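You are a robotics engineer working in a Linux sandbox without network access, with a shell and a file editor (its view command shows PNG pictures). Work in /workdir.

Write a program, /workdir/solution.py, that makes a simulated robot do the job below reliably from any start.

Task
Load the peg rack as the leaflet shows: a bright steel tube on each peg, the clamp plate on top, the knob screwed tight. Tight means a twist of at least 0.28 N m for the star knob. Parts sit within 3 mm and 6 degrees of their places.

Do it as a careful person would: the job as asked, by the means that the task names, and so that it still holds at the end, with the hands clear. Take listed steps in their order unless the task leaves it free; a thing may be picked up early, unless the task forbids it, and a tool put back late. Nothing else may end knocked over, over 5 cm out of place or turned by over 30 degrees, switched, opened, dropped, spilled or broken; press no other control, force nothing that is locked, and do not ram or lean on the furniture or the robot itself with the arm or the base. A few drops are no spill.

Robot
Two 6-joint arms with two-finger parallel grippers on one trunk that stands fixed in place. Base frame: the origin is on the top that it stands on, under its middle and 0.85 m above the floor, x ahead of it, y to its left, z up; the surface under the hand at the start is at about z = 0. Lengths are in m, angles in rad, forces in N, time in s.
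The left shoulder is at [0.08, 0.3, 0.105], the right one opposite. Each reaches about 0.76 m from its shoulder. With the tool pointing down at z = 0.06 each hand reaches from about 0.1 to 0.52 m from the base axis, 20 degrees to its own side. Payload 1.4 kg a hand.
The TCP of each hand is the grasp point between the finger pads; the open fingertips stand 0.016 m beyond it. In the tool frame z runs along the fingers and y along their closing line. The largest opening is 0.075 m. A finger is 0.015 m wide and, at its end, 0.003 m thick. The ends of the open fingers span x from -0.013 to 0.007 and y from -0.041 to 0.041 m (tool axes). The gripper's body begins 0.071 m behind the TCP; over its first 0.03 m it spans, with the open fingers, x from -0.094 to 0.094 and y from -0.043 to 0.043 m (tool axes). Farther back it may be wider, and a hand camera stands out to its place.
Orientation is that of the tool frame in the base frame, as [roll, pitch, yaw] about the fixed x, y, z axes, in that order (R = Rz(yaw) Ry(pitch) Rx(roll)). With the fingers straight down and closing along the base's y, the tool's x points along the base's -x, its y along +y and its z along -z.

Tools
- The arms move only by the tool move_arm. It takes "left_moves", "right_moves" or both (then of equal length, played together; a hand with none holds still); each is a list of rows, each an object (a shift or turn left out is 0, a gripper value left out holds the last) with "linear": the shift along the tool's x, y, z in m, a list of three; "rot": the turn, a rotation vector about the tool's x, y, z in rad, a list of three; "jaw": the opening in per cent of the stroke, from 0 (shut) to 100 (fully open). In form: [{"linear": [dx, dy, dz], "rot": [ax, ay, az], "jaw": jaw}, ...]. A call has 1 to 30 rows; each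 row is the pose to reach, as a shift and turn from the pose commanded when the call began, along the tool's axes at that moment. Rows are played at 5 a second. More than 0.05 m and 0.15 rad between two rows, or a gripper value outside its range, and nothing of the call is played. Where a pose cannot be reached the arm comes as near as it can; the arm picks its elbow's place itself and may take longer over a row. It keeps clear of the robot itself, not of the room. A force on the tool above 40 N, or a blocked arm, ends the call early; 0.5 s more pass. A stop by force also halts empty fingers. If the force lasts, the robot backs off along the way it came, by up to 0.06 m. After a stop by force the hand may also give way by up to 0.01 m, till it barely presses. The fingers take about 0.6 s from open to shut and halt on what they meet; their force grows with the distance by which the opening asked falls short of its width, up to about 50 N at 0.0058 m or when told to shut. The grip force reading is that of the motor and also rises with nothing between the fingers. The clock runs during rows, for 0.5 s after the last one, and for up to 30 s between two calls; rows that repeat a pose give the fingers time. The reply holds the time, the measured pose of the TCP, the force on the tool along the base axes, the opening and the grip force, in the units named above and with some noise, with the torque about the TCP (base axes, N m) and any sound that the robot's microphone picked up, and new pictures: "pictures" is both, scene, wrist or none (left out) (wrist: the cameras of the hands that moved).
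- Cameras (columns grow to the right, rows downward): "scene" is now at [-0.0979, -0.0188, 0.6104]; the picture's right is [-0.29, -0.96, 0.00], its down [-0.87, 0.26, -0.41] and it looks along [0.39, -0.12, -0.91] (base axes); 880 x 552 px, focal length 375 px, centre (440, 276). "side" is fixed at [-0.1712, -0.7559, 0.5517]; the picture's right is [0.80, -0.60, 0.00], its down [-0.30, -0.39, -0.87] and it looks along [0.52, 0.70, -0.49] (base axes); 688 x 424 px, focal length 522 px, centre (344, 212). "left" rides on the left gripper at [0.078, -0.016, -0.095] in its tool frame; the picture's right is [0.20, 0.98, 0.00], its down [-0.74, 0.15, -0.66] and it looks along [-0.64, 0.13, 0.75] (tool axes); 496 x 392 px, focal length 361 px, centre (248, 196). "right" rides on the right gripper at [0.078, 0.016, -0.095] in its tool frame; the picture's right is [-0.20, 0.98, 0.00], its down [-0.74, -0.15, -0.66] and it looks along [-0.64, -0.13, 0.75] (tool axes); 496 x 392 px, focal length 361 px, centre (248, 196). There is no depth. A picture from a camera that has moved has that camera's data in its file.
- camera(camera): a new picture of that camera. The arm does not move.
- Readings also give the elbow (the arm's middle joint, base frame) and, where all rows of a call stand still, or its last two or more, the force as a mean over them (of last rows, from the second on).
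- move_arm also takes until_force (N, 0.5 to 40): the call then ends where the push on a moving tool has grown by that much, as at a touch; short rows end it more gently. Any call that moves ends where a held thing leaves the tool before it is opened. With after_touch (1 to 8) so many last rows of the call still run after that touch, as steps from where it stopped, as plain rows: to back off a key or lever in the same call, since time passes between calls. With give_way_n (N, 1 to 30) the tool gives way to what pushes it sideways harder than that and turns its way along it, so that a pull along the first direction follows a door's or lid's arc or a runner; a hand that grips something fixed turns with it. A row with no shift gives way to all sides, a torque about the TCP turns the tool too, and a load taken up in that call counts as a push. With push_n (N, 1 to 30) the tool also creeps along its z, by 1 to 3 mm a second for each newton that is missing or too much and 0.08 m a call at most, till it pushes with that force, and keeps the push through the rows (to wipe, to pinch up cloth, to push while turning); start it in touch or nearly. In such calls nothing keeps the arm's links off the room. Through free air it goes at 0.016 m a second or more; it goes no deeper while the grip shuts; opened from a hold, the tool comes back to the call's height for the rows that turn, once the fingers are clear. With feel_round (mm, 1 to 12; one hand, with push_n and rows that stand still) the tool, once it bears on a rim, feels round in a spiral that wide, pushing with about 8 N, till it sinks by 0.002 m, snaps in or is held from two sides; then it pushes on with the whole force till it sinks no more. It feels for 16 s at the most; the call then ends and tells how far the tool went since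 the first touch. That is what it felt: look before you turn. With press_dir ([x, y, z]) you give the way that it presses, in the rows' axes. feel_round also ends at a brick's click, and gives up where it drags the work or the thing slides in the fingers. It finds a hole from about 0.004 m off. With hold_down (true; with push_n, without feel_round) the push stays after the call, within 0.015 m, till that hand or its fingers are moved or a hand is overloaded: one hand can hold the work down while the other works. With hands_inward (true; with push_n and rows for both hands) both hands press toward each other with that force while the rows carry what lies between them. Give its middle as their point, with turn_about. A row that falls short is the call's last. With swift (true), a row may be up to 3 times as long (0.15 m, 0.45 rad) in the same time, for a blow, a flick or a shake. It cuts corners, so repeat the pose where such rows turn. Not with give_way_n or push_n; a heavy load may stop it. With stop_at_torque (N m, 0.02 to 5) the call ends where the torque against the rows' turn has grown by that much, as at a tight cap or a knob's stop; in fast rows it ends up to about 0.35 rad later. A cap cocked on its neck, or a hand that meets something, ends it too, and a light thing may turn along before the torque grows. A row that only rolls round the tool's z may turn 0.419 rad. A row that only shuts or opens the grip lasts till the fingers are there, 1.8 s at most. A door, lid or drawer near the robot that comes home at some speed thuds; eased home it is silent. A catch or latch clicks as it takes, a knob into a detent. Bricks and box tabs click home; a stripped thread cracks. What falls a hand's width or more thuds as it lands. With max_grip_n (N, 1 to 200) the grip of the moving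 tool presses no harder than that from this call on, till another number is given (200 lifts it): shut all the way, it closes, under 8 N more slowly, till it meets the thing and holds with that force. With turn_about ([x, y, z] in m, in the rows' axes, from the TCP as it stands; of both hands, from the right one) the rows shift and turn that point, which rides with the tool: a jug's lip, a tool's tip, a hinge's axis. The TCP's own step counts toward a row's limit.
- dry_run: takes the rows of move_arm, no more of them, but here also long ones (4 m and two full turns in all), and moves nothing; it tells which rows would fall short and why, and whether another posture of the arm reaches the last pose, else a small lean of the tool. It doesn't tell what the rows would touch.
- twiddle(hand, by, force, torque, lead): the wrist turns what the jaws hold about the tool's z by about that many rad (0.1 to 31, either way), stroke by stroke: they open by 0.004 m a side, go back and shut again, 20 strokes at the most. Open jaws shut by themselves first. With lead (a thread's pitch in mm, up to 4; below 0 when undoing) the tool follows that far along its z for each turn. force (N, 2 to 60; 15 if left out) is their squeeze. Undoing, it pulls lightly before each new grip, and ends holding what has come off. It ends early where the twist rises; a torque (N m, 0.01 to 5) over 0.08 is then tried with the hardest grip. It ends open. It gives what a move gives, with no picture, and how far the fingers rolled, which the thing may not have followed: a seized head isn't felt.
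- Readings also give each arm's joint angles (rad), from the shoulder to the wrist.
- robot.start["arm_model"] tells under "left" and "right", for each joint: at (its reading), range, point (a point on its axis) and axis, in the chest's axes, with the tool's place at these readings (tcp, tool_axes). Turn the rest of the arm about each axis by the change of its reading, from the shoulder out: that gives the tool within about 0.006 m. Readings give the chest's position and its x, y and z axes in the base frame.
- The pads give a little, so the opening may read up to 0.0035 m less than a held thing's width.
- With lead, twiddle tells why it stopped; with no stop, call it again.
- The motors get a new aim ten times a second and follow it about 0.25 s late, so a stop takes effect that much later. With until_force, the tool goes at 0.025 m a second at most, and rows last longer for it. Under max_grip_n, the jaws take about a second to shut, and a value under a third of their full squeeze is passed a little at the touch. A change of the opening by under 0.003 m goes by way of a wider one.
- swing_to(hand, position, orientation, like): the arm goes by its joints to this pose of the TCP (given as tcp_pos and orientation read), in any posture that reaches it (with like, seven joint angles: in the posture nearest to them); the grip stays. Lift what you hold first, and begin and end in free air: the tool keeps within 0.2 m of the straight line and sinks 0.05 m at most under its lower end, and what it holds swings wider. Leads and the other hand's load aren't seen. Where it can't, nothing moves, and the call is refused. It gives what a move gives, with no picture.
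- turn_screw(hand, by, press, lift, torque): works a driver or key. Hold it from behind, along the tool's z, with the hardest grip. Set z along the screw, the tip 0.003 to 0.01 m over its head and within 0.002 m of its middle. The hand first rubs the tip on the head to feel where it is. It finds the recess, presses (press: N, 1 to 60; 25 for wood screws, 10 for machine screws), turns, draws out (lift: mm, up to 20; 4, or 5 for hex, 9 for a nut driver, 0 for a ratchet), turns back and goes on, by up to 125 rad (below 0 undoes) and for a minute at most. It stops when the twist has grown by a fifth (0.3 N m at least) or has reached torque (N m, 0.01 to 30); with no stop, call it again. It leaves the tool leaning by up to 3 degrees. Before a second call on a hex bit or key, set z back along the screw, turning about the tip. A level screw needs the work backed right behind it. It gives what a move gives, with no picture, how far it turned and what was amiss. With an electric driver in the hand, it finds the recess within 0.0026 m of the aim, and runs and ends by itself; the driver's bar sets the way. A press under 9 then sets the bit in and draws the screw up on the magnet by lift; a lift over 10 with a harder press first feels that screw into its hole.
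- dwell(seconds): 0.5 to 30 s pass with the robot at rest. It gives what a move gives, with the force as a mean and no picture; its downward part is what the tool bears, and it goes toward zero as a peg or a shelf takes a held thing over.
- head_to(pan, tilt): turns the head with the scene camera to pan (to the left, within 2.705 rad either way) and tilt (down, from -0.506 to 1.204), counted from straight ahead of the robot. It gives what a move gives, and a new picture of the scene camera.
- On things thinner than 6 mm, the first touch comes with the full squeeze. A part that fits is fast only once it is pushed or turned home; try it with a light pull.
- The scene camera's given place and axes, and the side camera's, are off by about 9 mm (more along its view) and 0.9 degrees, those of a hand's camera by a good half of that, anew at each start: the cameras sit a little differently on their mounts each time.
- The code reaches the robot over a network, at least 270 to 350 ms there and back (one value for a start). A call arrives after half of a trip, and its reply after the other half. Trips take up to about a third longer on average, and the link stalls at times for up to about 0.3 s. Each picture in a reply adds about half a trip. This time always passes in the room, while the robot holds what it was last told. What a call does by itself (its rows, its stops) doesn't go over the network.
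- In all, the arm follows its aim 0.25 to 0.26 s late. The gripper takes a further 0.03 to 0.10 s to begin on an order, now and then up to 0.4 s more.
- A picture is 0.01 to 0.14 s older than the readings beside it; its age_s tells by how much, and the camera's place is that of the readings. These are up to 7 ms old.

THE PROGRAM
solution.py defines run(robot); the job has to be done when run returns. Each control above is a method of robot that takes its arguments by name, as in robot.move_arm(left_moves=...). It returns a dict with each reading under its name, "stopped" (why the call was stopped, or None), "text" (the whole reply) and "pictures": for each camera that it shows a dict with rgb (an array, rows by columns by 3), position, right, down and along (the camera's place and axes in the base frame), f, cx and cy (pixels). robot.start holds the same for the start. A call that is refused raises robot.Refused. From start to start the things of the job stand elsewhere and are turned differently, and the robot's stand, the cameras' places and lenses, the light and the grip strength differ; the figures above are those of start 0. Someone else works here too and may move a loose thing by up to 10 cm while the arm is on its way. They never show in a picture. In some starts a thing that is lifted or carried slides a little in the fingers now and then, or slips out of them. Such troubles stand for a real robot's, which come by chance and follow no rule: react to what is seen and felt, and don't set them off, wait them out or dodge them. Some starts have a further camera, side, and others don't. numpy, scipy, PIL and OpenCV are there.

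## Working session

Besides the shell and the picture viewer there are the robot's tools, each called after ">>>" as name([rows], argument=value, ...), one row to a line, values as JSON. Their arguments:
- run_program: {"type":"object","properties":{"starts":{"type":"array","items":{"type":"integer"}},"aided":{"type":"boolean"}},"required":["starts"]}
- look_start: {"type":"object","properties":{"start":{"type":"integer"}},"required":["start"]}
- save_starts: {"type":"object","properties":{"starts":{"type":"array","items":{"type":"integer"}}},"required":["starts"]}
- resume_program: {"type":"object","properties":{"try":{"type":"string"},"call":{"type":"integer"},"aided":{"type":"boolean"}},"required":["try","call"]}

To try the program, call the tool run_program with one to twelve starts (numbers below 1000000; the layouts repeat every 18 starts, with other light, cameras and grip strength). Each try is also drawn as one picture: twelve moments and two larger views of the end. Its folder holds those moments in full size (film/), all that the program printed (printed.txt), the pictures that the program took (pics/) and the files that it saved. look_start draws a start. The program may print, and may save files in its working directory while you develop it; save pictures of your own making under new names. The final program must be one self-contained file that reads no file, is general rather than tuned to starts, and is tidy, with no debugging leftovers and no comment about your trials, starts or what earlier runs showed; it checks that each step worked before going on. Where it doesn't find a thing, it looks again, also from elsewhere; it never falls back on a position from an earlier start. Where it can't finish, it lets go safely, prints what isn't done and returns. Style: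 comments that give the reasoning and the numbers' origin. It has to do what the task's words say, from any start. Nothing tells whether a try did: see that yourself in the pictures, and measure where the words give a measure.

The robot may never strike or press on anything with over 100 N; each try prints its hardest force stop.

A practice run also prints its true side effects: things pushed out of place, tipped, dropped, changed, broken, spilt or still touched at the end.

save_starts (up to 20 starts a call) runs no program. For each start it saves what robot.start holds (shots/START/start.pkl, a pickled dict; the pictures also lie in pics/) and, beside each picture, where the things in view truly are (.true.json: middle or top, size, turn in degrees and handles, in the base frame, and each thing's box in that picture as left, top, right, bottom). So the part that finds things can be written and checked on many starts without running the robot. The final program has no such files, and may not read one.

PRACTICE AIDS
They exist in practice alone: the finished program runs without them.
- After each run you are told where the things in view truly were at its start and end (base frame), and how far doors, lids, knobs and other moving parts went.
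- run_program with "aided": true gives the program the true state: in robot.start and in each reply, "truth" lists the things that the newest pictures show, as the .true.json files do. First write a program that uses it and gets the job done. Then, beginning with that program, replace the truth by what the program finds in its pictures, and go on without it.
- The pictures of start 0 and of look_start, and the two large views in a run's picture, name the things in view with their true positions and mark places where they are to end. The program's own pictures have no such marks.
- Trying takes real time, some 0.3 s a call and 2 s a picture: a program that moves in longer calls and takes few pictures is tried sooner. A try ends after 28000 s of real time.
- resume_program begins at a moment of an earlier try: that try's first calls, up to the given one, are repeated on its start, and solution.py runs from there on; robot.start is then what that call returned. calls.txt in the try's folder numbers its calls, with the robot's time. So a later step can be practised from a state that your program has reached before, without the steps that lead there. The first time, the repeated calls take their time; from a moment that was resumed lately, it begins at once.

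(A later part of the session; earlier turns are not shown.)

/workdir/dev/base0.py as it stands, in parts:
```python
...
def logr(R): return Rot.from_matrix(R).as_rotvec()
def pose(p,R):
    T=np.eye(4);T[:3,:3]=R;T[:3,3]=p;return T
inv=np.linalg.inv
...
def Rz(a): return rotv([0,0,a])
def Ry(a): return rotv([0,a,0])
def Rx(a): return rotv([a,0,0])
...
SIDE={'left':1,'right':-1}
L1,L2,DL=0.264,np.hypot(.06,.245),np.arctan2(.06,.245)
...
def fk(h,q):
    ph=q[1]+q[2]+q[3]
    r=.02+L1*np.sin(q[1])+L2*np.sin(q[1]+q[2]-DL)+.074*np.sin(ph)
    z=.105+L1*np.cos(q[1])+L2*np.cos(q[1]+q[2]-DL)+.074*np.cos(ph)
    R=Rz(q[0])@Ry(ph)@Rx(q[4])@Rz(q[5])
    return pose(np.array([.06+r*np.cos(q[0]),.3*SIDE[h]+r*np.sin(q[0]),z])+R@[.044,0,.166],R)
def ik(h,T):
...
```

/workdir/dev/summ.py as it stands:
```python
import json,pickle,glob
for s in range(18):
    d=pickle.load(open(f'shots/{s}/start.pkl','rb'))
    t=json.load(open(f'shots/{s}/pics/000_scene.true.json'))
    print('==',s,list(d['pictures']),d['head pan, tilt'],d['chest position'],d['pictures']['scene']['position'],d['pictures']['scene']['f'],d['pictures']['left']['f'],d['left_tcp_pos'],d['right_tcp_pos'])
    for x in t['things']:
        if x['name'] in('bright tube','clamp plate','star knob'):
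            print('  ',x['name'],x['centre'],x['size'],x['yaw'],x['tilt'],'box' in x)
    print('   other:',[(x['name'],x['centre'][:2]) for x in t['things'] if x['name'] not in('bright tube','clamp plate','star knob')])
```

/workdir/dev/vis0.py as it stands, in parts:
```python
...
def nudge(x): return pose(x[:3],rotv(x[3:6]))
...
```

```bash
cd /workdir; cat > dev/err3.py <<'E'
from vis0 import *
D=pickle.load(open('v/cal3.pkl','rb'))
import base0;base0.HI=HI+1
def grav(q):
    ph=q[1]+q[2]+q[3]
    R=Ry(ph)@Rx(q[4]);zz=R[:,2]
    t5=.5*.08*(R[2,1]);t4=.5*.08*zz[0]+.9*.06*np.sin(ph)
    t3=t4+1.6*.25*np.sin(q[1]+q[2]-DL);t2=t3+3*.264*np.sin(q[1])
    return np.array([0,t2,t3,t4,t5,0])*9.8
vec=lambda E:np.r_[E[:3,3],logr(E[:3,:3])]
Q0=np.array([0,.433,1.31,1.4,0,0])
sets=[]
for s,h in sorted({(x[0],x[1]) for x in D}):
    d=[x for x in D if x[:2]==(s,h)];Q=[ik(h,x[2]) for x in d]
    Ls=[np.linalg.cholesky(inv(inv(x[5])*2+np.diag([.0005]*3+[.002]*3)**2)) for x in d]
    def f(z):
        o=[];B=pose([.06,.3*SIDE[h],0],np.eye(3))
        for q,L,(_,_,P,X,Pt,H,qq) in zip(Q,Ls,d):
            A=B@pose([0,0,.1],Rz(q[0]))
            T=nudge(z[36:42])@B@nudge(z[18:24])@inv(B)@A@nudge(z[30:36])@inv(A)@fk(h,q+z[:6]+z[12:18]*grav(q)+z[24:30]*(q-Q0))@X@nudge(z[6:12])
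            o.append(L.T@vec(inv(Pt)@T))
        return np.concatenate(o)
    z=np.zeros(42)
    for it in range(2):
        r=f(z);J=np.array([(f(z+1e-6*e)-r)/1e-6 for e in np.eye(42)]).T;r=r-J@z
        z=np.zeros(42);z[:6]=-np.linalg.lstsq(J[:,:6],r,rcond=None)[0]
    sets.append((s,h,J,r))
e=1e-7
def ev(name,show=None,**k):
    sp=np.full(42,e);sp[:6]=[.015,.008,.01,.03,.04,.05];sp[6:12]=[.001]*3+[.002]*3;sp[12:18]=.004
    for n,v in k.items(): sp[int(n[1:]):int(n[1:])+len(v)]=v
    tot=0;Z=[]
    for s,h,J,r in sets:
        C=np.eye(len(r))+(J*sp**2)@J.T;tot+=.5*(r@np.linalg.solve(C,r)+np.linalg.slogdet(C)[1]);Z.append(-(J*sp**2).T@np.linalg.solve(C,r))
    print(name,'%.0f'%tot)
    if show:
        for (s,h,_,_),z in zip(sets,Z):print('   ',s,h,(z[show[0]:show[1]]*1000).round(1))
ev('plain');ev('base',i18=[.004]*3+[.01]*3);ev('basetrans',i18=[.004]*3);ev('gain',(24,30),i24=[.01]*6);ev('shoulder',i30=[.004]*3+[.01]*3);ev('gain+base',i24=[.01]*6,i18=[.004]*3+[.01]*3);ev('world',(36,42),i36=[.004]*3+[.01]*3);ev('worldrot',(36,42),i39=[.01]*3)
E
export OMP_NUM_THREADS=1 OPENBLAS_NUM_THREADS=1; python3 dev/err3.py
```

```text
plain 824
base 488
basetrans 637
gain 766
    3 left [-5.1 -7.2 -7.5 -1.9 -0.1 -0.7]
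    3 right [  5.9   6.3 -15.7 -22.8  -4.2  -2.1]
    4 left [-8.8 -1.   1.3 -2.7 -8.6 -0.8]
    4 right [ -0.7   8.7   1.9 -18.1  -3.9  -0.5]
    6 left [ 4.5 19.9 -2.5 -6.2 -8.8 -1.4]
    7 left [-19.  -25.7   3.7  -3.2   6.    1. ]
    7 right [ -6.3   5.2  -4.9  -9.5 -12.7   0.5]
    9 right [-2.3 -3.9  3.6 -5.8  6.7 -0.3]
shoulder 724
gain+base 503
world 490
    3 left [  3.   -0.2  -3.5   7.1 -10.1  -5.6]
    3 right [  0.3  -3.9  -2.1 -13.  -14.   -7.3]
    4 left [ 2.9  2.8 -2.6 14.8 -6.5 -1. ]
    4 right [  1.1  -2.4  -3.8  -9.9 -12.7   0.5]
    6 left [ -0.6   5.8  -5.7   7.5 -10.1   5.7]
    7 left [ 13.5   2.   -2.7  12.  -12.2 -14.5]
    7 right [  7.2  -9.1  -1.3 -13.2  -5.5  -0.6]
    9 right [ 2.3 -2.   0.2  0.5 -4.6  2.2]
worldrot 556
    3 left [  0.    0.   -0.    4.1  -9.8 -11.3]
    3 right [  0.   -0.   -0.   -5.8 -15.  -11.2]
    4 left [ 0.   0.  -0.   7.  -5.7 -2.4]
    4 right [  0.   -0.   -0.   -5.5 -11.9  -0.6]
    6 left [ 0.   0.  -0.  -0.8 -9.4 13.4]
    7 left [  0.    0.   -0.    4.9  -8.4 -43.8]
    7 right [ 0.  -0.  -0.   3.3 -1.8  2.9]
    9 right [ 0.  -0.   0.   3.6 -3.9  9. ]
```

>>> run_program(starts=[4,7], aided=true)

```text
start 4: the program crashed; ended at 16 s after 5 calls; force stops 0; side effects: none; picture: runs/005_start4/film.png
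truly, at the start (base frame, m): bright tube middle [0.387, 0.138, 0.03], turned -143.0 degrees; bright tube middle [0.136, -0.158, 0.03], turned 171.0 degrees; bright tube middle [0.38, 0.241, 0.03], turned 115.0 degrees; bright tube middle [0.146, 0.053, 0.016], turned 97.0 degrees; bright tube middle [0.397, -0.054, 0.03], turned 17.0 degrees; bright tube middle [0.33, 0.047, 0.042], turned -89.0 degrees; clamp plate middle [0.328, -0.384, 0.026], turned -90.0 degrees; star knob middle [0.178, -0.387, 0.019], turned 42.0 degrees; black cylinder middle [0.461, -0.186, 0.059], turned 58.0 degrees; black cylinder middle [0.41, -0.133, 0.059], turned 21.0 degrees; black cylinder middle [0.512, -0.131, 0.059], turned 95.0 degrees; black cylinder middle [0.46, -0.08, 0.059], turned -16.0 degrees; peg rack middle [0.275, -0.08, 0.069], turned -90.0 degrees; teach pendant middle [0.379, 0.572, 0.101], turned -90.0 degrees; green kit board middle [0.275, -0.08, 0.006], turned -90.0 degrees; red fixture board middle [0.478, 0.544, 0.072], turned -88.0 degrees
truly, at the end (base frame, m): bright tube middle [0.387, 0.138, 0.03], turned -143.0 degrees; bright tube middle [0.136, -0.158, 0.03], turned 171.0 degrees; bright tube middle [0.38, 0.241, 0.03], turned 115.0 degrees; bright tube middle [0.146, 0.053, 0.016], turned 97.0 degrees; bright tube middle [0.397, -0.054, 0.03], turned 17.0 degrees; bright tube middle [0.33, 0.047, 0.042], turned -89.0 degrees; clamp plate middle [0.328, -0.384, 0.026], turned -90.0 degrees; star knob middle [0.178, -0.387, 0.019], turned 42.0 degrees
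Traceback (most recent call last):
  File "solution.py", line 117, in run
    b.rows(h,b.jpath(h,[q-[0,.3,0,.2,0,0],park]))
                        ^
UnboundLocalError: cannot access local variable 'q' where it is not associated with a value

start 7: the program crashed; ended at 15 s after 5 calls; force stops 0; side effects: none; picture: runs/005_start7/film.png
truly, at the start (base frame, m): bright tube middle [0.354, 0.161, 0.016], turned -87.0 degrees; bright tube middle [0.265, 0.313, 0.042], turned 8.0 degrees; bright tube middle [0.301, 0.377, 0.03], turned -32.0 degrees; bright tube middle [0.108, -0.105, 0.03], turned -49.0 degrees; bright tube middle [0.112, 0.155, 0.016], turned 101.0 degrees; bright tube middle [0.101, 0.092, 0.03], turned -114.0 degrees; clamp plate middle [0.225, -0.15, 0.031], turned -70.0 degrees; star knob middle [0.182, -0.33, 0.016], turned 72.0 degrees; black cylinder middle [0.513, 0.128, 0.059], turned -90.0 degrees; black cylinder middle [0.411, -0.086, 0.059], turned 58.0 degrees; black cylinder middle [0.459, 0.074, 0.059], turned -53.0 degrees; bath rack leaflet middle [0.646, -0.218, 0.133], turned -93.0 degrees; black cylinder middle [0.36, -0.033, 0.059], turned 21.0 degrees; black cylinder middle [0.462, -0.031, 0.059], turned 95.0 degrees; black cylinder middle [0.41, 0.02, 0.059], turned -16.0 degrees; wooden dowel middle [0.273, 0.59, 0.049], turned -55.0 degrees
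truly, at the end (base frame, m): bright tube middle [0.354, 0.161, 0.016], turned -87.0 degrees; bright tube middle [0.265, 0.313, 0.042], turned 8.0 degrees; bright tube middle [0.301, 0.377, 0.03], turned -32.0 degrees; bright tube middle [0.108, -0.105, 0.03], turned -49.0 degrees; bright tube middle [0.112, 0.155, 0.016], turned 101.0 degrees; bright tube middle [0.101, 0.092, 0.03], turned -114.0 degrees; clamp plate middle [0.225, -0.15, 0.031], turned -70.0 degrees; star knob middle [0.182, -0.33, 0.016], turned 72.0 degrees
Traceback (most recent call last):
  File "solution.py", line 117, in run
    b.rows(h,b.jpath(h,[q-[0,.3,0,.2,0,0],park]))
                        ^
UnboundLocalError: cannot access local variable 'q' where it is not associated with a value
```

```bash
cd /workdir && ls && ls dev runs && cat dev/base0.py
```

```text
dev
pics
runs
shots
solution.py
start0
v
dev:
base0.py
cal1.py
cal2.py
cal3.py
err1.py
err2.py
err3.py
ex1.py
ex2.py
ex3.py
kin.py
mont.py
summ.py
util.py
vis0.py

runs:
002_start9
003_start3
004_start4
004_start6
004_start7
004_start9
005_start4
005_start7
import numpy as np, cv2, pickle, time
from scipy.spatial.transform import Rotation as Rot
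np.set_printoptions(precision=4,suppress=True,linewidth=160)
def rotv(v): return Rot.from_rotvec(v).as_matrix()
def logr(R): return Rot.from_matrix(R).as_rotvec()
def pose(p,R):
    T=np.eye(4);T[:3,:3]=R;T[:3,3]=p;return T
inv=np.linalg.inv
def rpy(a): return Rot.from_euler('xyz',a).as_matrix()
DOWN=np.diag([-1.,1.,-1.])
def Rz(a): return rotv([0,0,a])
def Ry(a): return rotv([0,a,0])
def Rx(a): return rotv([a,0,0])
def read(r,h): return pose(r[h+'_tcp_pos'],rpy(r[h+'_orientation']))
SIDE={'left':1,'right':-1}
L1,L2,DL=0.264,np.hypot(.06,.245),np.arctan2(.06,.245)
LO=np.array([-2.58,-1.535,0.035,-1.535,-1.535,-2.059]);HI=np.array([2.58,2.059,3.054,1.535,1.535,2.059])
def fk(h,q):
    ph=q[1]+q[2]+q[3]
    r=.02+L1*np.sin(q[1])+L2*np.sin(q[1]+q[2]-DL)+.074*np.sin(ph)
    z=.105+L1*np.cos(q[1])+L2*np.cos(q[1]+q[2]-DL)+.074*np.cos(ph)
    R=Rz(q[0])@Ry(ph)@Rx(q[4])@Rz(q[5])
    return pose(np.array([.06+r*np.cos(q[0]),.3*SIDE[h]+r*np.sin(q[0]),z])+R@[.044,0,.166],R)
def ik(h,T):
    R=T[:3,:3];W=T[:3,3]-R@[.044,0,.166]-[.06,.3*SIDE[h],.105]
    q1=np.arctan2(W[1],W[0]);M=Rz(-q1)@R
    q5=-np.arcsin(M[1,2]);q6=np.arctan2(M[1,0],M[1,1]);ph=np.arctan2(M[0,2],M[2,2])%(2*np.pi)
    r=np.hypot(W[0],W[1])-.02-.074*np.sin(ph);z=W[2]-.074*np.cos(ph)
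    c=(r*r+z*z-L1*L1-L2*L2)/(2*L1*L2)
    if abs(c)>.985: return None
    e=np.arccos(c);q2=np.arctan2(r,z)-np.arctan2(L2*np.sin(e),L1+L2*c);q3=e+DL
    q=np.array([q1,q2,q3,ph-q2-q3,q5,q6])
    return q if np.all(q>LO+.02) and np.all(q<HI-.02) else None
def joints(r,h):
    a=r[h+'_joint angles'];s=-SIDE[h]
    return np.array([s*a[0],a[1],a[3],a[4],s*(a[5]-np.pi/2),s*a[6]])
def cam_in_tool(h):
    s=SIDE[h]
    R=np.array([[.2025*s,.9793,0],[-.7395,.1528*s,-.6555],[-.642,.1327*s,.7551]]).T
    U,_,V=np.linalg.svd(R)
    return pose([.078,-.0162*s,-.095],U@V)
class Bot:
    def __init__(s,robot):
        s.robot=robot;s.r=robot.start;s.log=[];s.cmd={h:read(s.r,h) for h in SIDE};s.keep('start',{},s.r)
    def keep(s,name,kw,r):
        s.r=r
        s.log.append((name,kw,r,{h:s.cmd[h].copy() for h in SIDE}))
        return r
    def save(s): pickle.dump(s.log,open('log.pkl','wb'))
    def call(s,name,**kw):
        return s.keep(name,kw,getattr(s.robot,name)(**kw))
    def swing(s,h,T):
        s.cmd[h]=T
        return s.call('swing_to',hand=h,position=T[:3,3].tolist(),orientation=Rot.from_matrix(T[:3,:3]).as_euler('xyz').tolist())
    def rows(s,h,Ts,jaw=None,**kw):
        for i in range(0,len(Ts),30):
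            rows=[]
            for T in Ts[i:i+30]:
                D=inv(s.cmd[h])@T;row={'linear':D[:3,3].tolist(),'rot':logr(D[:3,:3]).tolist()}
                if jaw is not None: row['jaw']=jaw
                rows.append(row)
            s.cmd[h]=T
            k=dict(kw)
            if i+30<len(Ts): k.pop('pictures',None)
            r=s.call('move_arm',**{h+'_moves':rows},**k)
            if r['stopped']: print('STOP',r['stopped']);break
        return r
    def jpath(s,h,qs,step=.04,turn=.12):
        q0=ik(h,s.cmd[h]);out=[]
        if q0 is None: q0=joints(s.r,h)
        for q in qs:
            n=1
            while True:
                Ts=[fk(h,q0+(q-q0)*k/n) for k in range(n+1)]
                if all(np.linalg.norm(a[:3,3]-b[:3,3])<step and np.linalg.norm(logr(a[:3,:3].T@b[:3,:3]))<turn for a,b in zip(Ts,Ts[1:])):break
                n+=1
            out+=Ts[1:];q0=q
        return out
    def lpath(s,h,T,step=.02,turn=.1):
        A=s.cmd[h];w=logr(A[:3,:3].T@T[:3,:3]);d=T[:3,3]-A[:3,3]
        n=int(max(np.linalg.norm(d)/step,np.linalg.norm(w)/turn))+1
        return [pose(A[:3,3]+d*k/n,A[:3,:3]@rotv(w*k/n)) for k in range(1,n+1)]
```

```bash
cd /workdir && cat dev/vis0.py && cat dev/util.py && cat dev/mont.py && cat dev/ex3.py
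```

```text
from base0 import *
from scipy.ndimage import gaussian_filter1d
CUES=dict(any=(0,0,0),bright=(.5,.5,.5),dark=(-.5,-.5,-.5),blue=(-1,0,1),red=(1,-.5,-.5),ongreen=(1,-2,1))
def apply(T,P): return P@T[:3,:3].T+T[:3,3]
def nudge(x): return pose(x[:3],rotv(x[3:6]))
class Shape:
    def __init__(s):
        s.solids=[];s.fixed=[];s.walls=[];s.tag=0
    def solid(s,r,z0,z1,at=(0,0)): s.solids.append((*at,r,z0,z1))
    def ring(s,r,z,cue,n,at=(0,0),half=0,tag=0):
        for a in (np.arange(n)+.5)*2*np.pi/n:
            c,n_=np.cos(a),np.sin(a)
            s.fixed.append((at[0]+r*c,at[1]+r*n_,z,-n_,c,0,c,n_,0,*CUES[cue],half,tag))
    def line(s,p,q,out,cue,n,tag=0):
        p,q=np.array(p),np.array(q)
        for t in (np.arange(n)+.5)/n:
            s.fixed.append((*(p+(q-p)*t),*(q-p)/np.linalg.norm(q-p),*out,*CUES[cue],0,tag))
    def wall(s,r,z0,z1,cue,n,at=(0,0),tag=0):
        for t in (np.arange(n)+.5)/n:
            for side in(-1,1): s.walls.append((*at,r,z0+(z1-z0)*t,side,*CUES[cue],tag))
    def done(s):
        s.solids=np.array(s.solids).reshape(-1,5);s.fixed=np.array(s.fixed).reshape(-1,14);s.walls=np.array(s.walls).reshape(-1,9);return s
    def outline(s,eye):
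        F,W=s.fixed,s.walls
        d=eye[:2]-W[:,:2];a=np.arctan2(d[:,1],d[:,0])+W[:,4]*np.arccos(np.minimum(W[:,2]/np.linalg.norm(d,axis=1),1))
        out=np.c_[np.cos(a),np.sin(a),0*a]
        P=np.r_[F[:,:3],np.c_[W[:,:2]+W[:,2:3]*out[:,:2],W[:,3]]]
        ok=np.r_[F[:,12]*np.sum((eye-F[:,:3])*F[:,6:9],1)>=0,np.linalg.norm(d,axis=1)>1.3*W[:,2]]
        return P,np.r_[F[:,3:6],np.tile([0,0,1.],(len(W),1))],np.r_[F[:,6:9],out],np.r_[F[:,9:12],W[:,5:8]],ok,np.r_[F[:,13],W[:,8]]
    def hides(s,eye,P,slack=.0003):
        S=s.solids;d=(P-eye)[:,None];o=eye[:2]-S[:,:2]
        a=d[...,0]**2+d[...,1]**2+1e-12;b=d[...,0]*o[:,0]+d[...,1]*o[:,1]
        disc=b*b-a*((o*o).sum(1)-(S[:,2]-slack)**2);root=np.sqrt(np.maximum(disc,0))
        dz=np.where(abs(d[...,2])<1e-9,1e-9,d[...,2]);za,zb=(S[:,3]+slack-eye[2])/dz,(S[:,4]-slack-eye[2])/dz
        t0=np.maximum(np.maximum((-b-root)/a,np.minimum(za,zb)),0);t1=np.minimum(np.minimum((-b+root)/a,np.maximum(za,zb)),1)
        return ((disc>0)&(t0<t1)).any(1)
class View:
    def __init__(s,pic):
        s.rgb=pic['rgb'];s.img=pic['rgb'].astype(np.float32);s.f=pic['f'];s.c=np.array([pic['cx'],pic['cy']])-.5
        U,_,V=np.linalg.svd(np.array([pic['right'],pic['down'],pic['along']]).T)
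        s.pose=pose(pic['position'],U@V);s.free=np.ones(s.img.shape[:2],bool)
    def px(s,P): return P[...,:2]/np.maximum(P[...,2:],1e-3)*s.f+s.c
    def sees(s,uv,m=3):
        h,w=s.free.shape;u,v=uv[...,0],uv[...,1]
        return (u>m)&(u<w-1-m)&(v>m)&(v<h-1-m)&s.free[np.clip(v,0,h-1).astype(int),np.clip(u,0,w-1).astype(int)]
    def edges(s,shapes,Ts):
        out=[]
        for k,(sh,T) in enumerate(zip(shapes,Ts)):
            P,t,o,cue,ok,tag=sh.outline(inv(T)[:3,3]);C=apply(T,P);uv=s.px(C)
            n=(s.px(apply(T,P+1e-4*t))-uv)[:,::-1]*[1,-1];n/=np.linalg.norm(n,axis=1,keepdims=True)+1e-12
            n*=np.sign(np.sum(n*(s.px(apply(T,P+1e-4*o))-uv),1))[:,None]
            ok&=s.sees(uv)
            for sh2,T2 in zip(shapes,Ts):
                I=inv(T2);ok&=~sh2.hides(I[:3,3],apply(I,C))
            out.append(dict(P=P[ok],uv=uv[ok],n=n[ok],cue=cue[ok],tag=tag[ok],body=np.full(ok.sum(),k),idx=np.flatnonzero(ok)))
        return {k:np.concatenate([o[k] for o in out]) for k in out[0]}
    def match(s,e,sigma):
        w=int(2.5*sigma+3);d=np.arange(-w,w+.1,.5,dtype=np.float32);n=e['n'];prof=0
        for side in(-1,0,1):
            g=((e['uv']+side*n[:,::-1]*[1,-1])[:,None]+n[:,None]*d[:,None]).astype(np.float32)
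            prof=prof+cv2.remap(s.img,g[...,0],g[...,1],cv2.INTER_LINEAR,borderMode=cv2.BORDER_REPLICATE)/3
        g=-2*gaussian_filter1d(prof,1.2,axis=1,order=1,mode='nearest')
        r=np.where(e['cue'].any(1)[:,None],np.einsum('nsc,nc->ns',g,e['cue']),np.linalg.norm(g,axis=2))
        a,b,c=r[:,:-2],r[:,1:-1],r[:,2:]
        val=((b>a)&(b>=c)&(b>2.5))*b/(abs(b)+12)
        k=np.argmax(val*np.exp(-.5*(d[1:-1]/sigma)**2),1);i=np.arange(len(k))
        a,b,c=a[i,k],b[i,k],c[i,k]
        return d[k+1]+.25*np.clip((a-c)/np.minimum(a-2*b+c,-1e-6),-1,1),val[i,k]
    def fit(s,shapes,poses,x,spread,sigmas=(6,4,3,2,1.5,1.2,1,1)):
        x=np.array(x,float);spread=np.array(spread)
        for sg in sigmas:
            e=s.edges(shapes,poses(x))
            if len(e['P'])<8: return x,0,e
            off,w=s.match(e,sg)
            def along(x):
                T=np.array(poses(x))[e['body']]
                return np.sum(s.px(np.einsum('nij,nj->ni',T[:,:3,:3],e['P'])+T[:,:3,3])*e['n'],1)
            u0=along(x);J=np.array([(along(x+1e-5*d)-u0)/1e-5 for d in np.eye(len(x))]).T
            dx=np.zeros(len(x))
            for c in (sg,sg*.7,sg*.5,sg*.5):
                W=w/(1+((off-J@dx)/c)**2)**2
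                H=(J.T*W)@J+np.diag(1/spread**2)
                dx=np.linalg.solve(H,(J.T*W)@off-x/spread**2)
            x+=dx
        e['off'],e['w'],e['res'],e['H']=off,w,off-J@dx,H
        return x,np.mean((w>.2)&(abs(e['res'])<1)),e
    def draw(s,e,k=3):
        im=cv2.resize(np.ascontiguousarray(s.rgb[...,::-1]),None,fx=k,fy=k,interpolation=cv2.INTER_CUBIC)
        good=(e['w']>.2)&(abs(e['res'])<1) if 'res' in e else np.ones(len(e['uv']),bool)
        for p,g in zip(e['uv'],good): cv2.circle(im,tuple(((p+.5)*k-.5).round().astype(int).tolist()),1,(0,255,255) if g else (0,0,255),-1)
        return im
HEX=np.array([[np.cos(a),np.sin(a)] for a in np.arange(6)*np.pi/3])
def rack(R=.05,rp=.011,hp=.032,ch=.003,hd=.008,rs=.0055,hs=.072,rt=.004,rd=.071):
    s=Shape();s.solid(rd,0,hd);s.ring(rd,hd,'ongreen',90,half=-1,tag=1);s.ring(rd,hd,'any',90,half=1,tag=2)
    for p in HEX*R:
        s.solid(rp,hd,hp-ch,p);s.solid(rp-ch,hp-ch-.001,hp,p)
        s.ring(rp,hd,'blue',20,p,1,tag=3);s.wall(rp,hd,hp-ch,'blue',4,p,tag=4);s.ring(rp,hp-ch,'blue',20,p,-1,tag=5);s.ring(rp-ch,hp,'any',16,p,1,tag=6)
    s.solid(rs,hd,hs);s.wall(rs,hd,hs,'any',12,tag=7);s.ring(rs,hs,'any',12,tag=8);s.solid(rt,hs,.113);s.wall(rt,hs,.113,'any',12,tag=9);s.ring(rt-.0007,.114,'any',12,half=-1,tag=10)
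    return s.done()
def plate(R=.05,rp=.015,zp=.016,rh=.014,zh=.038,rb=.0047,wa=.0065,za=.015):
    s=Shape();s.solid(rh,.01,zh);s.ring(rh,zh,'any',36,tag=1);s.ring(rb,zh,'dark',20,tag=2);s.wall(rh,za,zh,'any',4,tag=5)
    for d in HEX:
        s.solid(rp,zp-.004,zp,d*R);s.ring(rp,zp,'bright',28,d*R,tag=3);n=np.array([-d[1],d[0]])
        for k in(-1,1): s.line([*(d*.016+k*n*wa),za],[*(d*.038+k*n*wa),za],[*(k*n),0],'bright',5,tag=4)
    return s.done()
FING=np.array([[7.16,2.58,16.],[7.02,7.6,-11.39],[7.2,23.2,-49.17],[6.17,0,16.],[-5.77,-.3,13.86],[-40.58,1.57,-24.65]])/1000
def maskfingers(v,X,gap):
    m=np.zeros(v.free.shape,np.uint8)
    for k in(-1,1):
        for part in([[7,0,16],[7,2.6,16],[-6,0,14],[7,7.6,-11.4],[-28,0,-11.4],[7,0,-11.4]],[[7,7.6,-11.4],[-28,0,-11.4],[7,0,-11.4],[7,23.5,-49],[7,27,-75],[7,0,-75],[-65,0,-55]]):
            Q=(np.array(part)/1000+[0,gap/2,0])*[1,k,1]
            cv2.fillConvexPoly(m,cv2.convexHull(v.px(apply(inv(X),Q)).round().astype(np.int32)),1)
    v.free=cv2.dilate(m,np.ones((7,7)))==0
def balance(v):
    p=v.img[::4,::4].reshape(-1,3);p=p[(p.max(1)<245)&(p.min(1)>70)&(p.min(1)>.68*p.max(1))&(p[:,1]<1.03*np.maximum(p[:,0],p[:,2]))]
    g=np.median(p/p.mean(1,keepdims=True),0);v.img=(v.img/g).astype(np.float32)
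def rack(R=.05,rp=.01125,hp=.034,zc=.0312,rc=.0082,zf=.011,rs=.007,hs=.07,rt=.005,rd=.072,hd=.0086,rb=.0718,zb=.0013,ru=.004,zu=.114,zv=.113):
    s=Shape();s.solid(.0715,0,.0095);s.ring(rd,hd,'ongreen',90,half=-1,tag=1);s.ring(rb,zb,'ongreen',90,half=1,tag=2)
    for p in HEX*R:
        s.solid(rp,.01,zc,p);s.solid(rc,zc-.001,hp,p)
        s.ring(rp,zf,'blue',20,p,1,tag=3);s.wall(rp,.012,.031,'blue',4,p,tag=4);s.ring(rp,zc,'blue',20,p,-1,tag=5);s.ring(rc,hp,'any',16,p,1,tag=6)
    s.solid(rs,hd,hs);s.wall(rs,.012,.07,'any',12,tag=7);s.ring(rs,hs,'any',12,half=1,tag=8);s.solid(rt,hs,.112);s.wall(rt,.078,.111,'any',12,tag=9);s.ring(ru,zu,'any',14,half=1,tag=10);s.ring(rt,zv,'any',14,half=-1,tag=11)
    return s.done()

def search(v,sh,T,rad):
    e=v.edges([sh],[T]);g=cv2.GaussianBlur(v.img,(0,0),1.3);gx,gy=np.gradient(g,axis=1),np.gradient(g,axis=0)
    d=np.mgrid[-rad:rad+1:2,-rad:rad+1:2].reshape(2,-1).T;uv=e['uv'][None]+d[:,None];ok=v.sees(uv);u,w=np.where(ok,uv[...,0]+.5,0).astype(int),np.where(ok,uv[...,1]+.5,0).astype(int)
    G=-(gx[w,u]*e['n'][:,:1]+gy[w,u]*e['n'][:,1:]);r=np.where(e['cue'].any(1),np.maximum((G*e['cue']).sum(2),0),np.linalg.norm(G,axis=2))
    return d[np.argmax((ok*r/(r+6)).mean(1))]/v.f
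import json,glob,cv2,numpy as np
def loadpic(f):
    d=json.load(open(f[:-4]+'.json'));d={k:np.array(v) if isinstance(v,list) else v for k,v in d.items()};d['rgb']=cv2.imread(f)[...,::-1].copy();return d
import sys,cv2,numpy as np
def mont(files,out,cols=2,scale=1.0):
    ims=[cv2.imread(f) if isinstance(f,str) else f for f in files]
    ims=[cv2.resize(i,None,fx=scale,fy=scale,interpolation=cv2.INTER_CUBIC if scale>1 else cv2.INTER_AREA) for i in ims]
    h=max(i.shape[0] for i in ims);w=max(i.shape[1] for i in ims)
    rows=(len(ims)+cols-1)//cols
    M=np.zeros((rows*h,cols*w,3),np.uint8)
    for k,i in enumerate(ims):
        M[k//cols*h:k//cols*h+i.shape[0],k%cols*w:k%cols*w+i.shape[1]]=i
    cv2.imwrite(out,M)
if __name__=='__main__':
    mont(sys.argv[4:],sys.argv[1],int(sys.argv[2]),float(sys.argv[3]))
GP=np.array([[0,.045,.016],[0,-.045,.016],[.1,.04,-.07],[.1,-.04,-.07],[-.094,.05,-.07],[-.094,-.05,-.07]])
def low(T): return (GP@T[:3,:3].T+T[:3,3])[:,2].min()
def views(h,target,n,rng,zmin,dist):
    out=[]
    for _ in range(200000):
        R=rotv(np.r_[rng.normal(0,.4,2),0])@Rz(rng.uniform(-3.14,3.14))@DOWN
        C=cam_in_tool(h);d=rng.uniform(*dist)
        p=target-R@(C[:3,3]+C[:3,:3]@np.array([rng.uniform(-.1,.1),rng.uniform(-.33,-.12),1])*d)
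        T=pose(p,R);q=ik(h,T)
        if q is None or low(T)<zmin or np.hypot(p[0]-.06,p[1]-.3*SIDE[h])<.2: continue
        out.append(q)
        if len(out)==n:break
    return sorted(out,key=lambda q:q[5])
def safe(b,h,q,zmin):
    q0=ik(h,b.cmd[h])
    for lift in np.arange(0,1,.05):
        m=(q0+q)/2-[0,lift/2,0,lift,0,0]
        Ts=b.jpath(h,[m,q])
        if min(low(T) for T in Ts)>zmin-.004: return Ts
    return None

def run(robot):
    b=Bot(robot);rng=np.random.default_rng(1)
    tr={x['name']:np.array(x['centre']) for x in robot.start['truth']}
    cyl=[x['centre'] for x in robot.start['truth'] if x['name']=='black cylinder']
    c=min(cyl,key=lambda c:c[0]);rack=np.array([c[0]-.135,c[1]+.053,.04])
    park=np.array([0,-.85,.95,.6,0,0])
    for h in SIDE:
        b.rows(h,b.jpath(h,[ik(h,b.cmd[h])-[0,.35,0,.2,0,0],park]));b.swing(h,b.cmd[h])
    b.call('head_to',pan=float(np.arctan2(rack[1],.4)),tilt=1.05)
    h='right'
    for q in views(h,tr['star knob'],7,rng,.07,(.17,.21)):
        Ts=b.jpath(h,[q-[0,.3,0,.2,0,0],q])
        b.rows(h,Ts+[Ts[-1]]*2,pictures='wrist')
    b.rows(h,b.jpath(h,[q-[0,.3,0,.2,0,0],park]))
    if abs(rack[1]+.08)<.01:
        b.rows('left',b.jpath('left',[np.array([-.9,-1.0,1.9,1.05,-.7,0])]))
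        for roll,jaw in((0,100),(1.57,100),(-1.57,100),(1.57,42)):
            q=np.array([.5,-.3,1.2,.7,0,roll])
            b.rows(h,b.jpath(h,[q]),jaw=jaw)
            b.call('head_to',pan=-.5,tilt=.25)
    b.save()
```

View /workdir/start0/pics/000_scene.png

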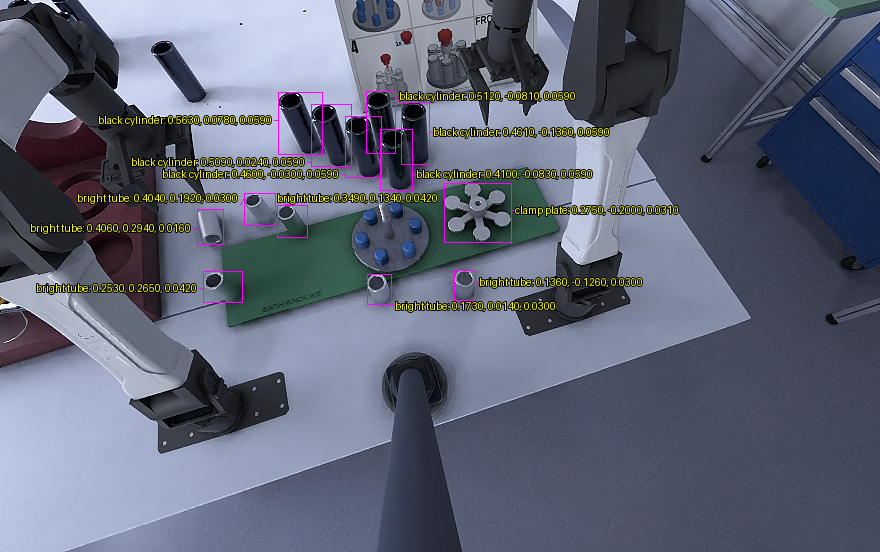

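```bash
cd /workdir && ls runs/005_start4/pics runs/005_start7/pics && python3 dev/summ.py | head -80
```

```text
runs/005_start4/pics:
000_left.json
000_left.png
000_right.json
000_right.png
000_scene.json
000_scene.png
000_side.json
000_side.png
007_scene.json
007_scene.png

runs/005_start7/pics:
000_left.json
000_left.png
000_right.json
000_right.png
000_scene.json
000_scene.png
000_side.json
000_side.png
007_scene.json
007_scene.png
== 0 ['scene', 'right', 'left', 'side'] [-0.293, 1.148] [-0.0, -0.0001, 0.1049] [-0.0979 -0.0188  0.6104] 374.8 360.8 [0.3975, 0.2937, 0.1172] [0.3978, -0.2941, 0.125]
   bright tube [0.406, 0.294, 0.016] [0.031, 0.031, 0.06] 98.0 90 True
   bright tube [0.349, 0.134, 0.042] [0.031, 0.031, 0.06] 24.0 0 True
   bright tube [0.404, 0.192, 0.03] [0.031, 0.031, 0.06] -31.0 0 True
   bright tube [0.136, -0.126, 0.03] [0.031, 0.031, 0.06] -39.0 0 True
   bright tube [0.253, 0.265, 0.042] [0.031, 0.031, 0.06] -19.0 0 True
   bright tube [0.173, 0.014, 0.03] [0.031, 0.031, 0.06] -85.0 0 True
   clamp plate [0.275, -0.2, 0.031] [0.131, 0.117, 0.038] -70.0 0 True
   star knob [0.163, -0.373, 0.016] [0.042, 0.041, 0.032] 125.0 0 False
   other: [('black cylinder', [0.461, -0.136]), ('black cylinder', [0.41, -0.083]), ('black cylinder', [0.512, -0.081]), ('wooden dowel', [0.323, 0.54]), ('emergency stop button', [0.287, 0.536]), ('black cylinder', [0.563, 0.078]), ('black cylinder', [0.46, -0.03]), ('black cylinder', [0.509, 0.024])]
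== 1 ['scene', 'right', 'left', 'side'] [-0.072, 0.901] [0.0001, 0.0001, 0.1051] [-0.0767 -0.0059  0.629 ] 370.7 360.8 [0.3978, 0.2947, 0.1285] [0.3971, -0.2949, 0.1318]
   bright tube [0.381, 0.001, 0.03] [0.031, 0.031, 0.06] -71.0 0 True
   bright tube [0.293, 0.035, 0.042] [0.031, 0.031, 0.06] 124.0 0 True
   bright tube [0.142, -0.05, 0.03] [0.031, 0.031, 0.06] 128.0 0 True
   bright tube [0.148, 0.094, 0.016] [0.031, 0.031, 0.06] -155.0 90 True
   bright tube [0.413, 0.139, 0.03] [0.031, 0.031, 0.06] 81.0 0 True
   bright tube [0.224, 0.209, 0.03] [0.031, 0.031, 0.06] 171.0 0 True
   clamp plate [0.275, -0.3, 0.031] [0.131, 0.117, 0.038] -70.0 0 True
   star knob [0.139, -0.389, 0.016] [0.042, 0.041, 0.032] -56.0 0 False
   other: [('black cylinder', [0.461, -0.236]), ('loose back film margin', [0.423, 0.401]), ('black cylinder', [0.41, -0.183]), ('black cylinder', [0.512, -0.181]), ('emergency stop button', [0.287, 0.436]), ('wooden dowel', [0.323, 0.44]), ('black cylinder', [0.46, -0.13]), ('teach pendant', [0.379, 0.522])]
== 2 ['scene', 'right', 'left', 'side'] [-0.15, 1.077] [0.0002, 0.0002, 0.105] [-0.0901 -0.0106  0.6153] 457.4 360.8 [0.3984, 0.2933, 0.119] [0.3058, -0.2946, 0.1268]
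   bright tube [0.357, 0.02, 0.016] [0.031, 0.031, 0.06] 92.0 90 True
   bright tube [0.325, 0.161, 0.03] [0.031, 0.031, 0.06] 47.0 0 True
   bright tube [0.263, 0.021, 0.042] [0.031, 0.031, 0.06] 66.0 0 True
   bright tube [0.25, 0.237, 0.03] [0.031, 0.031, 0.06] 39.0 0 True
   bright tube [0.175, -0.017, 0.042] [0.031, 0.031, 0.06] 134.0 0 True
   bright tube [0.128, 0.053, 0.03] [0.031, 0.031, 0.06] -16.0 0 True
   clamp plate [0.262, -0.292, 0.031] [0.131, 0.117, 0.038] 6.0 0 True
   star knob [0.232, -0.413, 0.028] [0.042, 0.041, 0.032] 12.0 0 True
   other: [('black cylinder', [0.411, -0.236]), ('black cylinder', [0.36, -0.183]), ('black cylinder', [0.462, -0.181]), ('wooden dowel', [0.273, 0.44]), ('black cylinder', [0.41, -0.13]), ('peg rack', [0.225, -0.13]), ('green kit board', [0.225, -0.13]), ('red fixture board', [0.428, 0.494])]
== 3 ['scene', 'right', 'left', 'side'] [-0.058, 1.061] [-0.0002, -0.0001, 0.1052] [-0.0882 -0.0042  0.6165] 431.0 360.8 [0.3975, 0.2941, 0.1184] [0.3978, -0.2944, 0.1254]
   bright tube [0.136, 0.185, 0.016] [0.031, 0.031, 0.06] -92.0 90 True
   bright tube [0.191, 0.327, 0.016] [0.031, 0.031, 0.06] 14.0 90 True
   bright tube [0.284, 0.188, 0.042] [0.031, 0.031, 0.06] -152.0 0 True
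   bright tube [0.401, 0.205, 0.03] [0.031, 0.031, 0.06] -139.0 0 True
   bright tube [0.153, 0.117, 0.03] [0.031, 0.031, 0.06] 20.0 0 True
   bright tube [0.389, 0.145, 0.03] [0.031, 0.031, 0.06] 4.0 0 True
   clamp plate [0.318, -0.203, 0.031] [0.131, 0.117, 0.038] 177.0 0 True
   star knob [0.186, -0.358, 0.016] [0.042, 0.041, 0.032] 135.0 0 True
   other: [('black cylinder', [0.461, -0.136]), ('black cylinder', [0.41, -0.083]), ('black cylinder', [0.512, -0.081]), ('emergency stop button', [0.287, 0.536]), ('black cylinder', [0.563, 0.078]), ('black cylinder', [0.46, -0.03]), ('black cylinder', [0.509, 0.024]), ('peg rack', [0.275, -0.03])]
== 4 ['scene', 'right', 'left', 'side'] [-0.234, 0.956] [-0.0001, -0.0001, 0.105] [-0.0826 -0.0185  0.6244] 399.1 360.8 [0.3977, 0.2932, 0.1175] [0.3983, -0.2947, 0.1246]
   bright tube [0.387, 0.138, 0.03] [0.031, 0.031, 0.06] -143.0 0 True
   bright tube [0.136, -0.158, 0.03] [0.031, 0.031, 0.06] 171.0 0 True
   bright tube [0.38, 0.241, 0.03] [0.031, 0.031, 0.06] 115.0 0 True
   bright tube [0.146, 0.053, 0.016] [0.031, 0.031, 0.06] 97.0 90 True
   bright tube [0.397, -0.054, 0.03] [0.031, 0.031, 0.06] 17.0 0 True
   bright tube [0.33, 0.047, 0.042] [0.031, 0.031, 0.06] -89.0 0 True
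   clamp plate [0.328, -0.384, 0.026] [0.131, 0.117, 0.038] -90.0 8 True
   star knob [0.178, -0.387, 0.019] [0.042, 0.041, 0.032] 42.0 64 False
   other: [('black cylinder', [0.461, -0.186]), ('black cylinder', [0.41, -0.133]), ('black cylinder', [0.512, -0.131]), ('black cylinder', [0.46, -0.08]), ('peg rack', [0.275, -0.08]), ('teach pendant', [0.379, 0.572]), ('green kit board', [0.275, -0.08]), ('red fixture board', [0.478, 0.544])]
== 5 ['scene', 'right', 'left', 'side'] [0.005, 1.096] [-0.0, -0.0, 0.1049] [-9.09e-02  4.00e-04  6.14e-01] 350.5 360.8 [0.3963, 0.2941, 0.114] [0.3982, -0.295, 0.1246]
   bright tube [0.172, 0.193, 0.03] [0.031, 0.031, 0.06] 123.0 0 True
   bright tube [0.147, -0.033, 0.03] [0.031, 0.031, 0.06] -179.0 0 True
   bright tube [0.396, 0.24, 0.03] [0.031, 0.031, 0.06] 12.0 0 True
   bright tube [0.417, 0.123, 0.03] [0.031, 0.031, 0.06] -177.0 0 True
   bright tube [0.153, 0.025, 0.03] [0.031, 0.031, 0.06] -144.0 0 True
   bright tube [0.253, 0.33, 0.03] [0.031, 0.031, 0.06] -38.0 0 True
   clamp plate [0.204, -0.196, 0.028] [0.131, 0.117, 0.038] 1.0 9 True
   star knob [0.33, -0.187, 0.028] [0.042, 0.041, 0.032] -57.0 0 True
   other: [('black cylinder', [0.461, -0.136]), ('loose back film margin', [0.423, 0.501]), ('black cylinder', [0.41, -0.083]), ('black cylinder', [0.512, -0.081]), ('emergency stop button', [0.287, 0.536]), ('black cylinder', [0.563, 0.078]), ('black cylinder', [0.46, -0.03]), ('black cylinder', [0.509, 0.024])]
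== 6 ['scene', 'right', 'left', 'side'] [0.216, 1.185] [-0.0001, -0.0001, 0.1051] [-0.0995  0.0133  0.6082] 420.7 360.8 [0.3975, 0.2941, 0.1176] [0.3975, -0.2942, 0.125]
   bright tube [0.201, 0.509, 0.03] [0.031, 0.031, 0.06] -89.0 0 True
   bright tube [0.151, 0.458, 0.03] [0.031, 0.031, 0.06] -58.0 0 True
   bright tube [0.383, 0.242, 0.03] [0.031, 0.031, 0.06] -112.0 0 True
   bright tube [0.324, 0.358, 0.042] [0.031, 0.031, 0.06] 62.0 0 True
   bright tube [0.287, 0.538, 0.03] [0.031, 0.031, 0.06] 158.0 0 True
   bright tube [0.309, 0.445, 0.042] [0.031, 0.031, 0.06] -134.0 0 True
   clamp plate [0.164, -0.002, 0.026] [0.131, 0.117, 0.038] 130.0 8 True
   star knob [0.209, -0.183, 0.016] [0.042, 0.041, 0.032] -3.0 0 True
   other: [('black cylinder', [0.509, 0.224]), ('black cylinder', [0.46, 0.17]), ('black cylinder', [0.563, 0.278]), ('black cylinder', [0.41, 0.117]), ('peg rack', [0.275, 0.17]), ('green kit board', [0.275, 0.17]), ('black cylinder', [0.512, 0.119]), ('black cylinder', [0.461, 0.064])]
== 7 ['scene', 'right', 'left', 'side'] [0.065, 1.182] [-0.0001, 0.0003, 0.105] [-0.098   0.004   0.6084] 449.9 360.8 [0.3974, 0.2942, 0.1081] [0.3979, -0.2952, 0.1247]
   bright tube [0.354, 0.161, 0.016] [0.031, 0.031, 0.06] -87.0 90 True
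   bright tube [0.265, 0.313, 0.042] [0.031, 0.031, 0.06] 8.0 0 True
   bright tube [0.301, 0.377, 0.03] [0.031, 0.031, 0.06] -32.0 0 True
   bright tube [0.108, -0.105, 0.03] [0.031, 0.031, 0.06] -49.0 0 True
   bright tube [0.112, 0.155, 0.016] [0.031, 0.031, 0.06] 101.0 90 True
   bright tube [0.101, 0.092, 0.03] [0.031, 0.031, 0.06] -114.0 0 True
   clamp plate [0.225, -0.15, 0.031] [0.131, 0.117, 0.038] -70.0 0 True
   star knob [0.182, -0.33, 0.016] [0.042, 0.041, 0.032] 72.0 0 True
   other: [('black cylinder', [0.513, 0.128]), ('black cylinder', [0.411, -0.086]), ('black cylinder', [0.459, 0.074]), ('bath rack leaflet', [0.646, -0.218]), ('black cylinder', [0.36, -0.033]), ('black cylinder', [0.462, -0.031]), ('black cylinder', [0.41, 0.02]), ('wooden dowel', [0.273, 0.59])]Exception ignored on flushing sys.stdout:
BrokenPipeError: [Errno 32] Broken pipe
```

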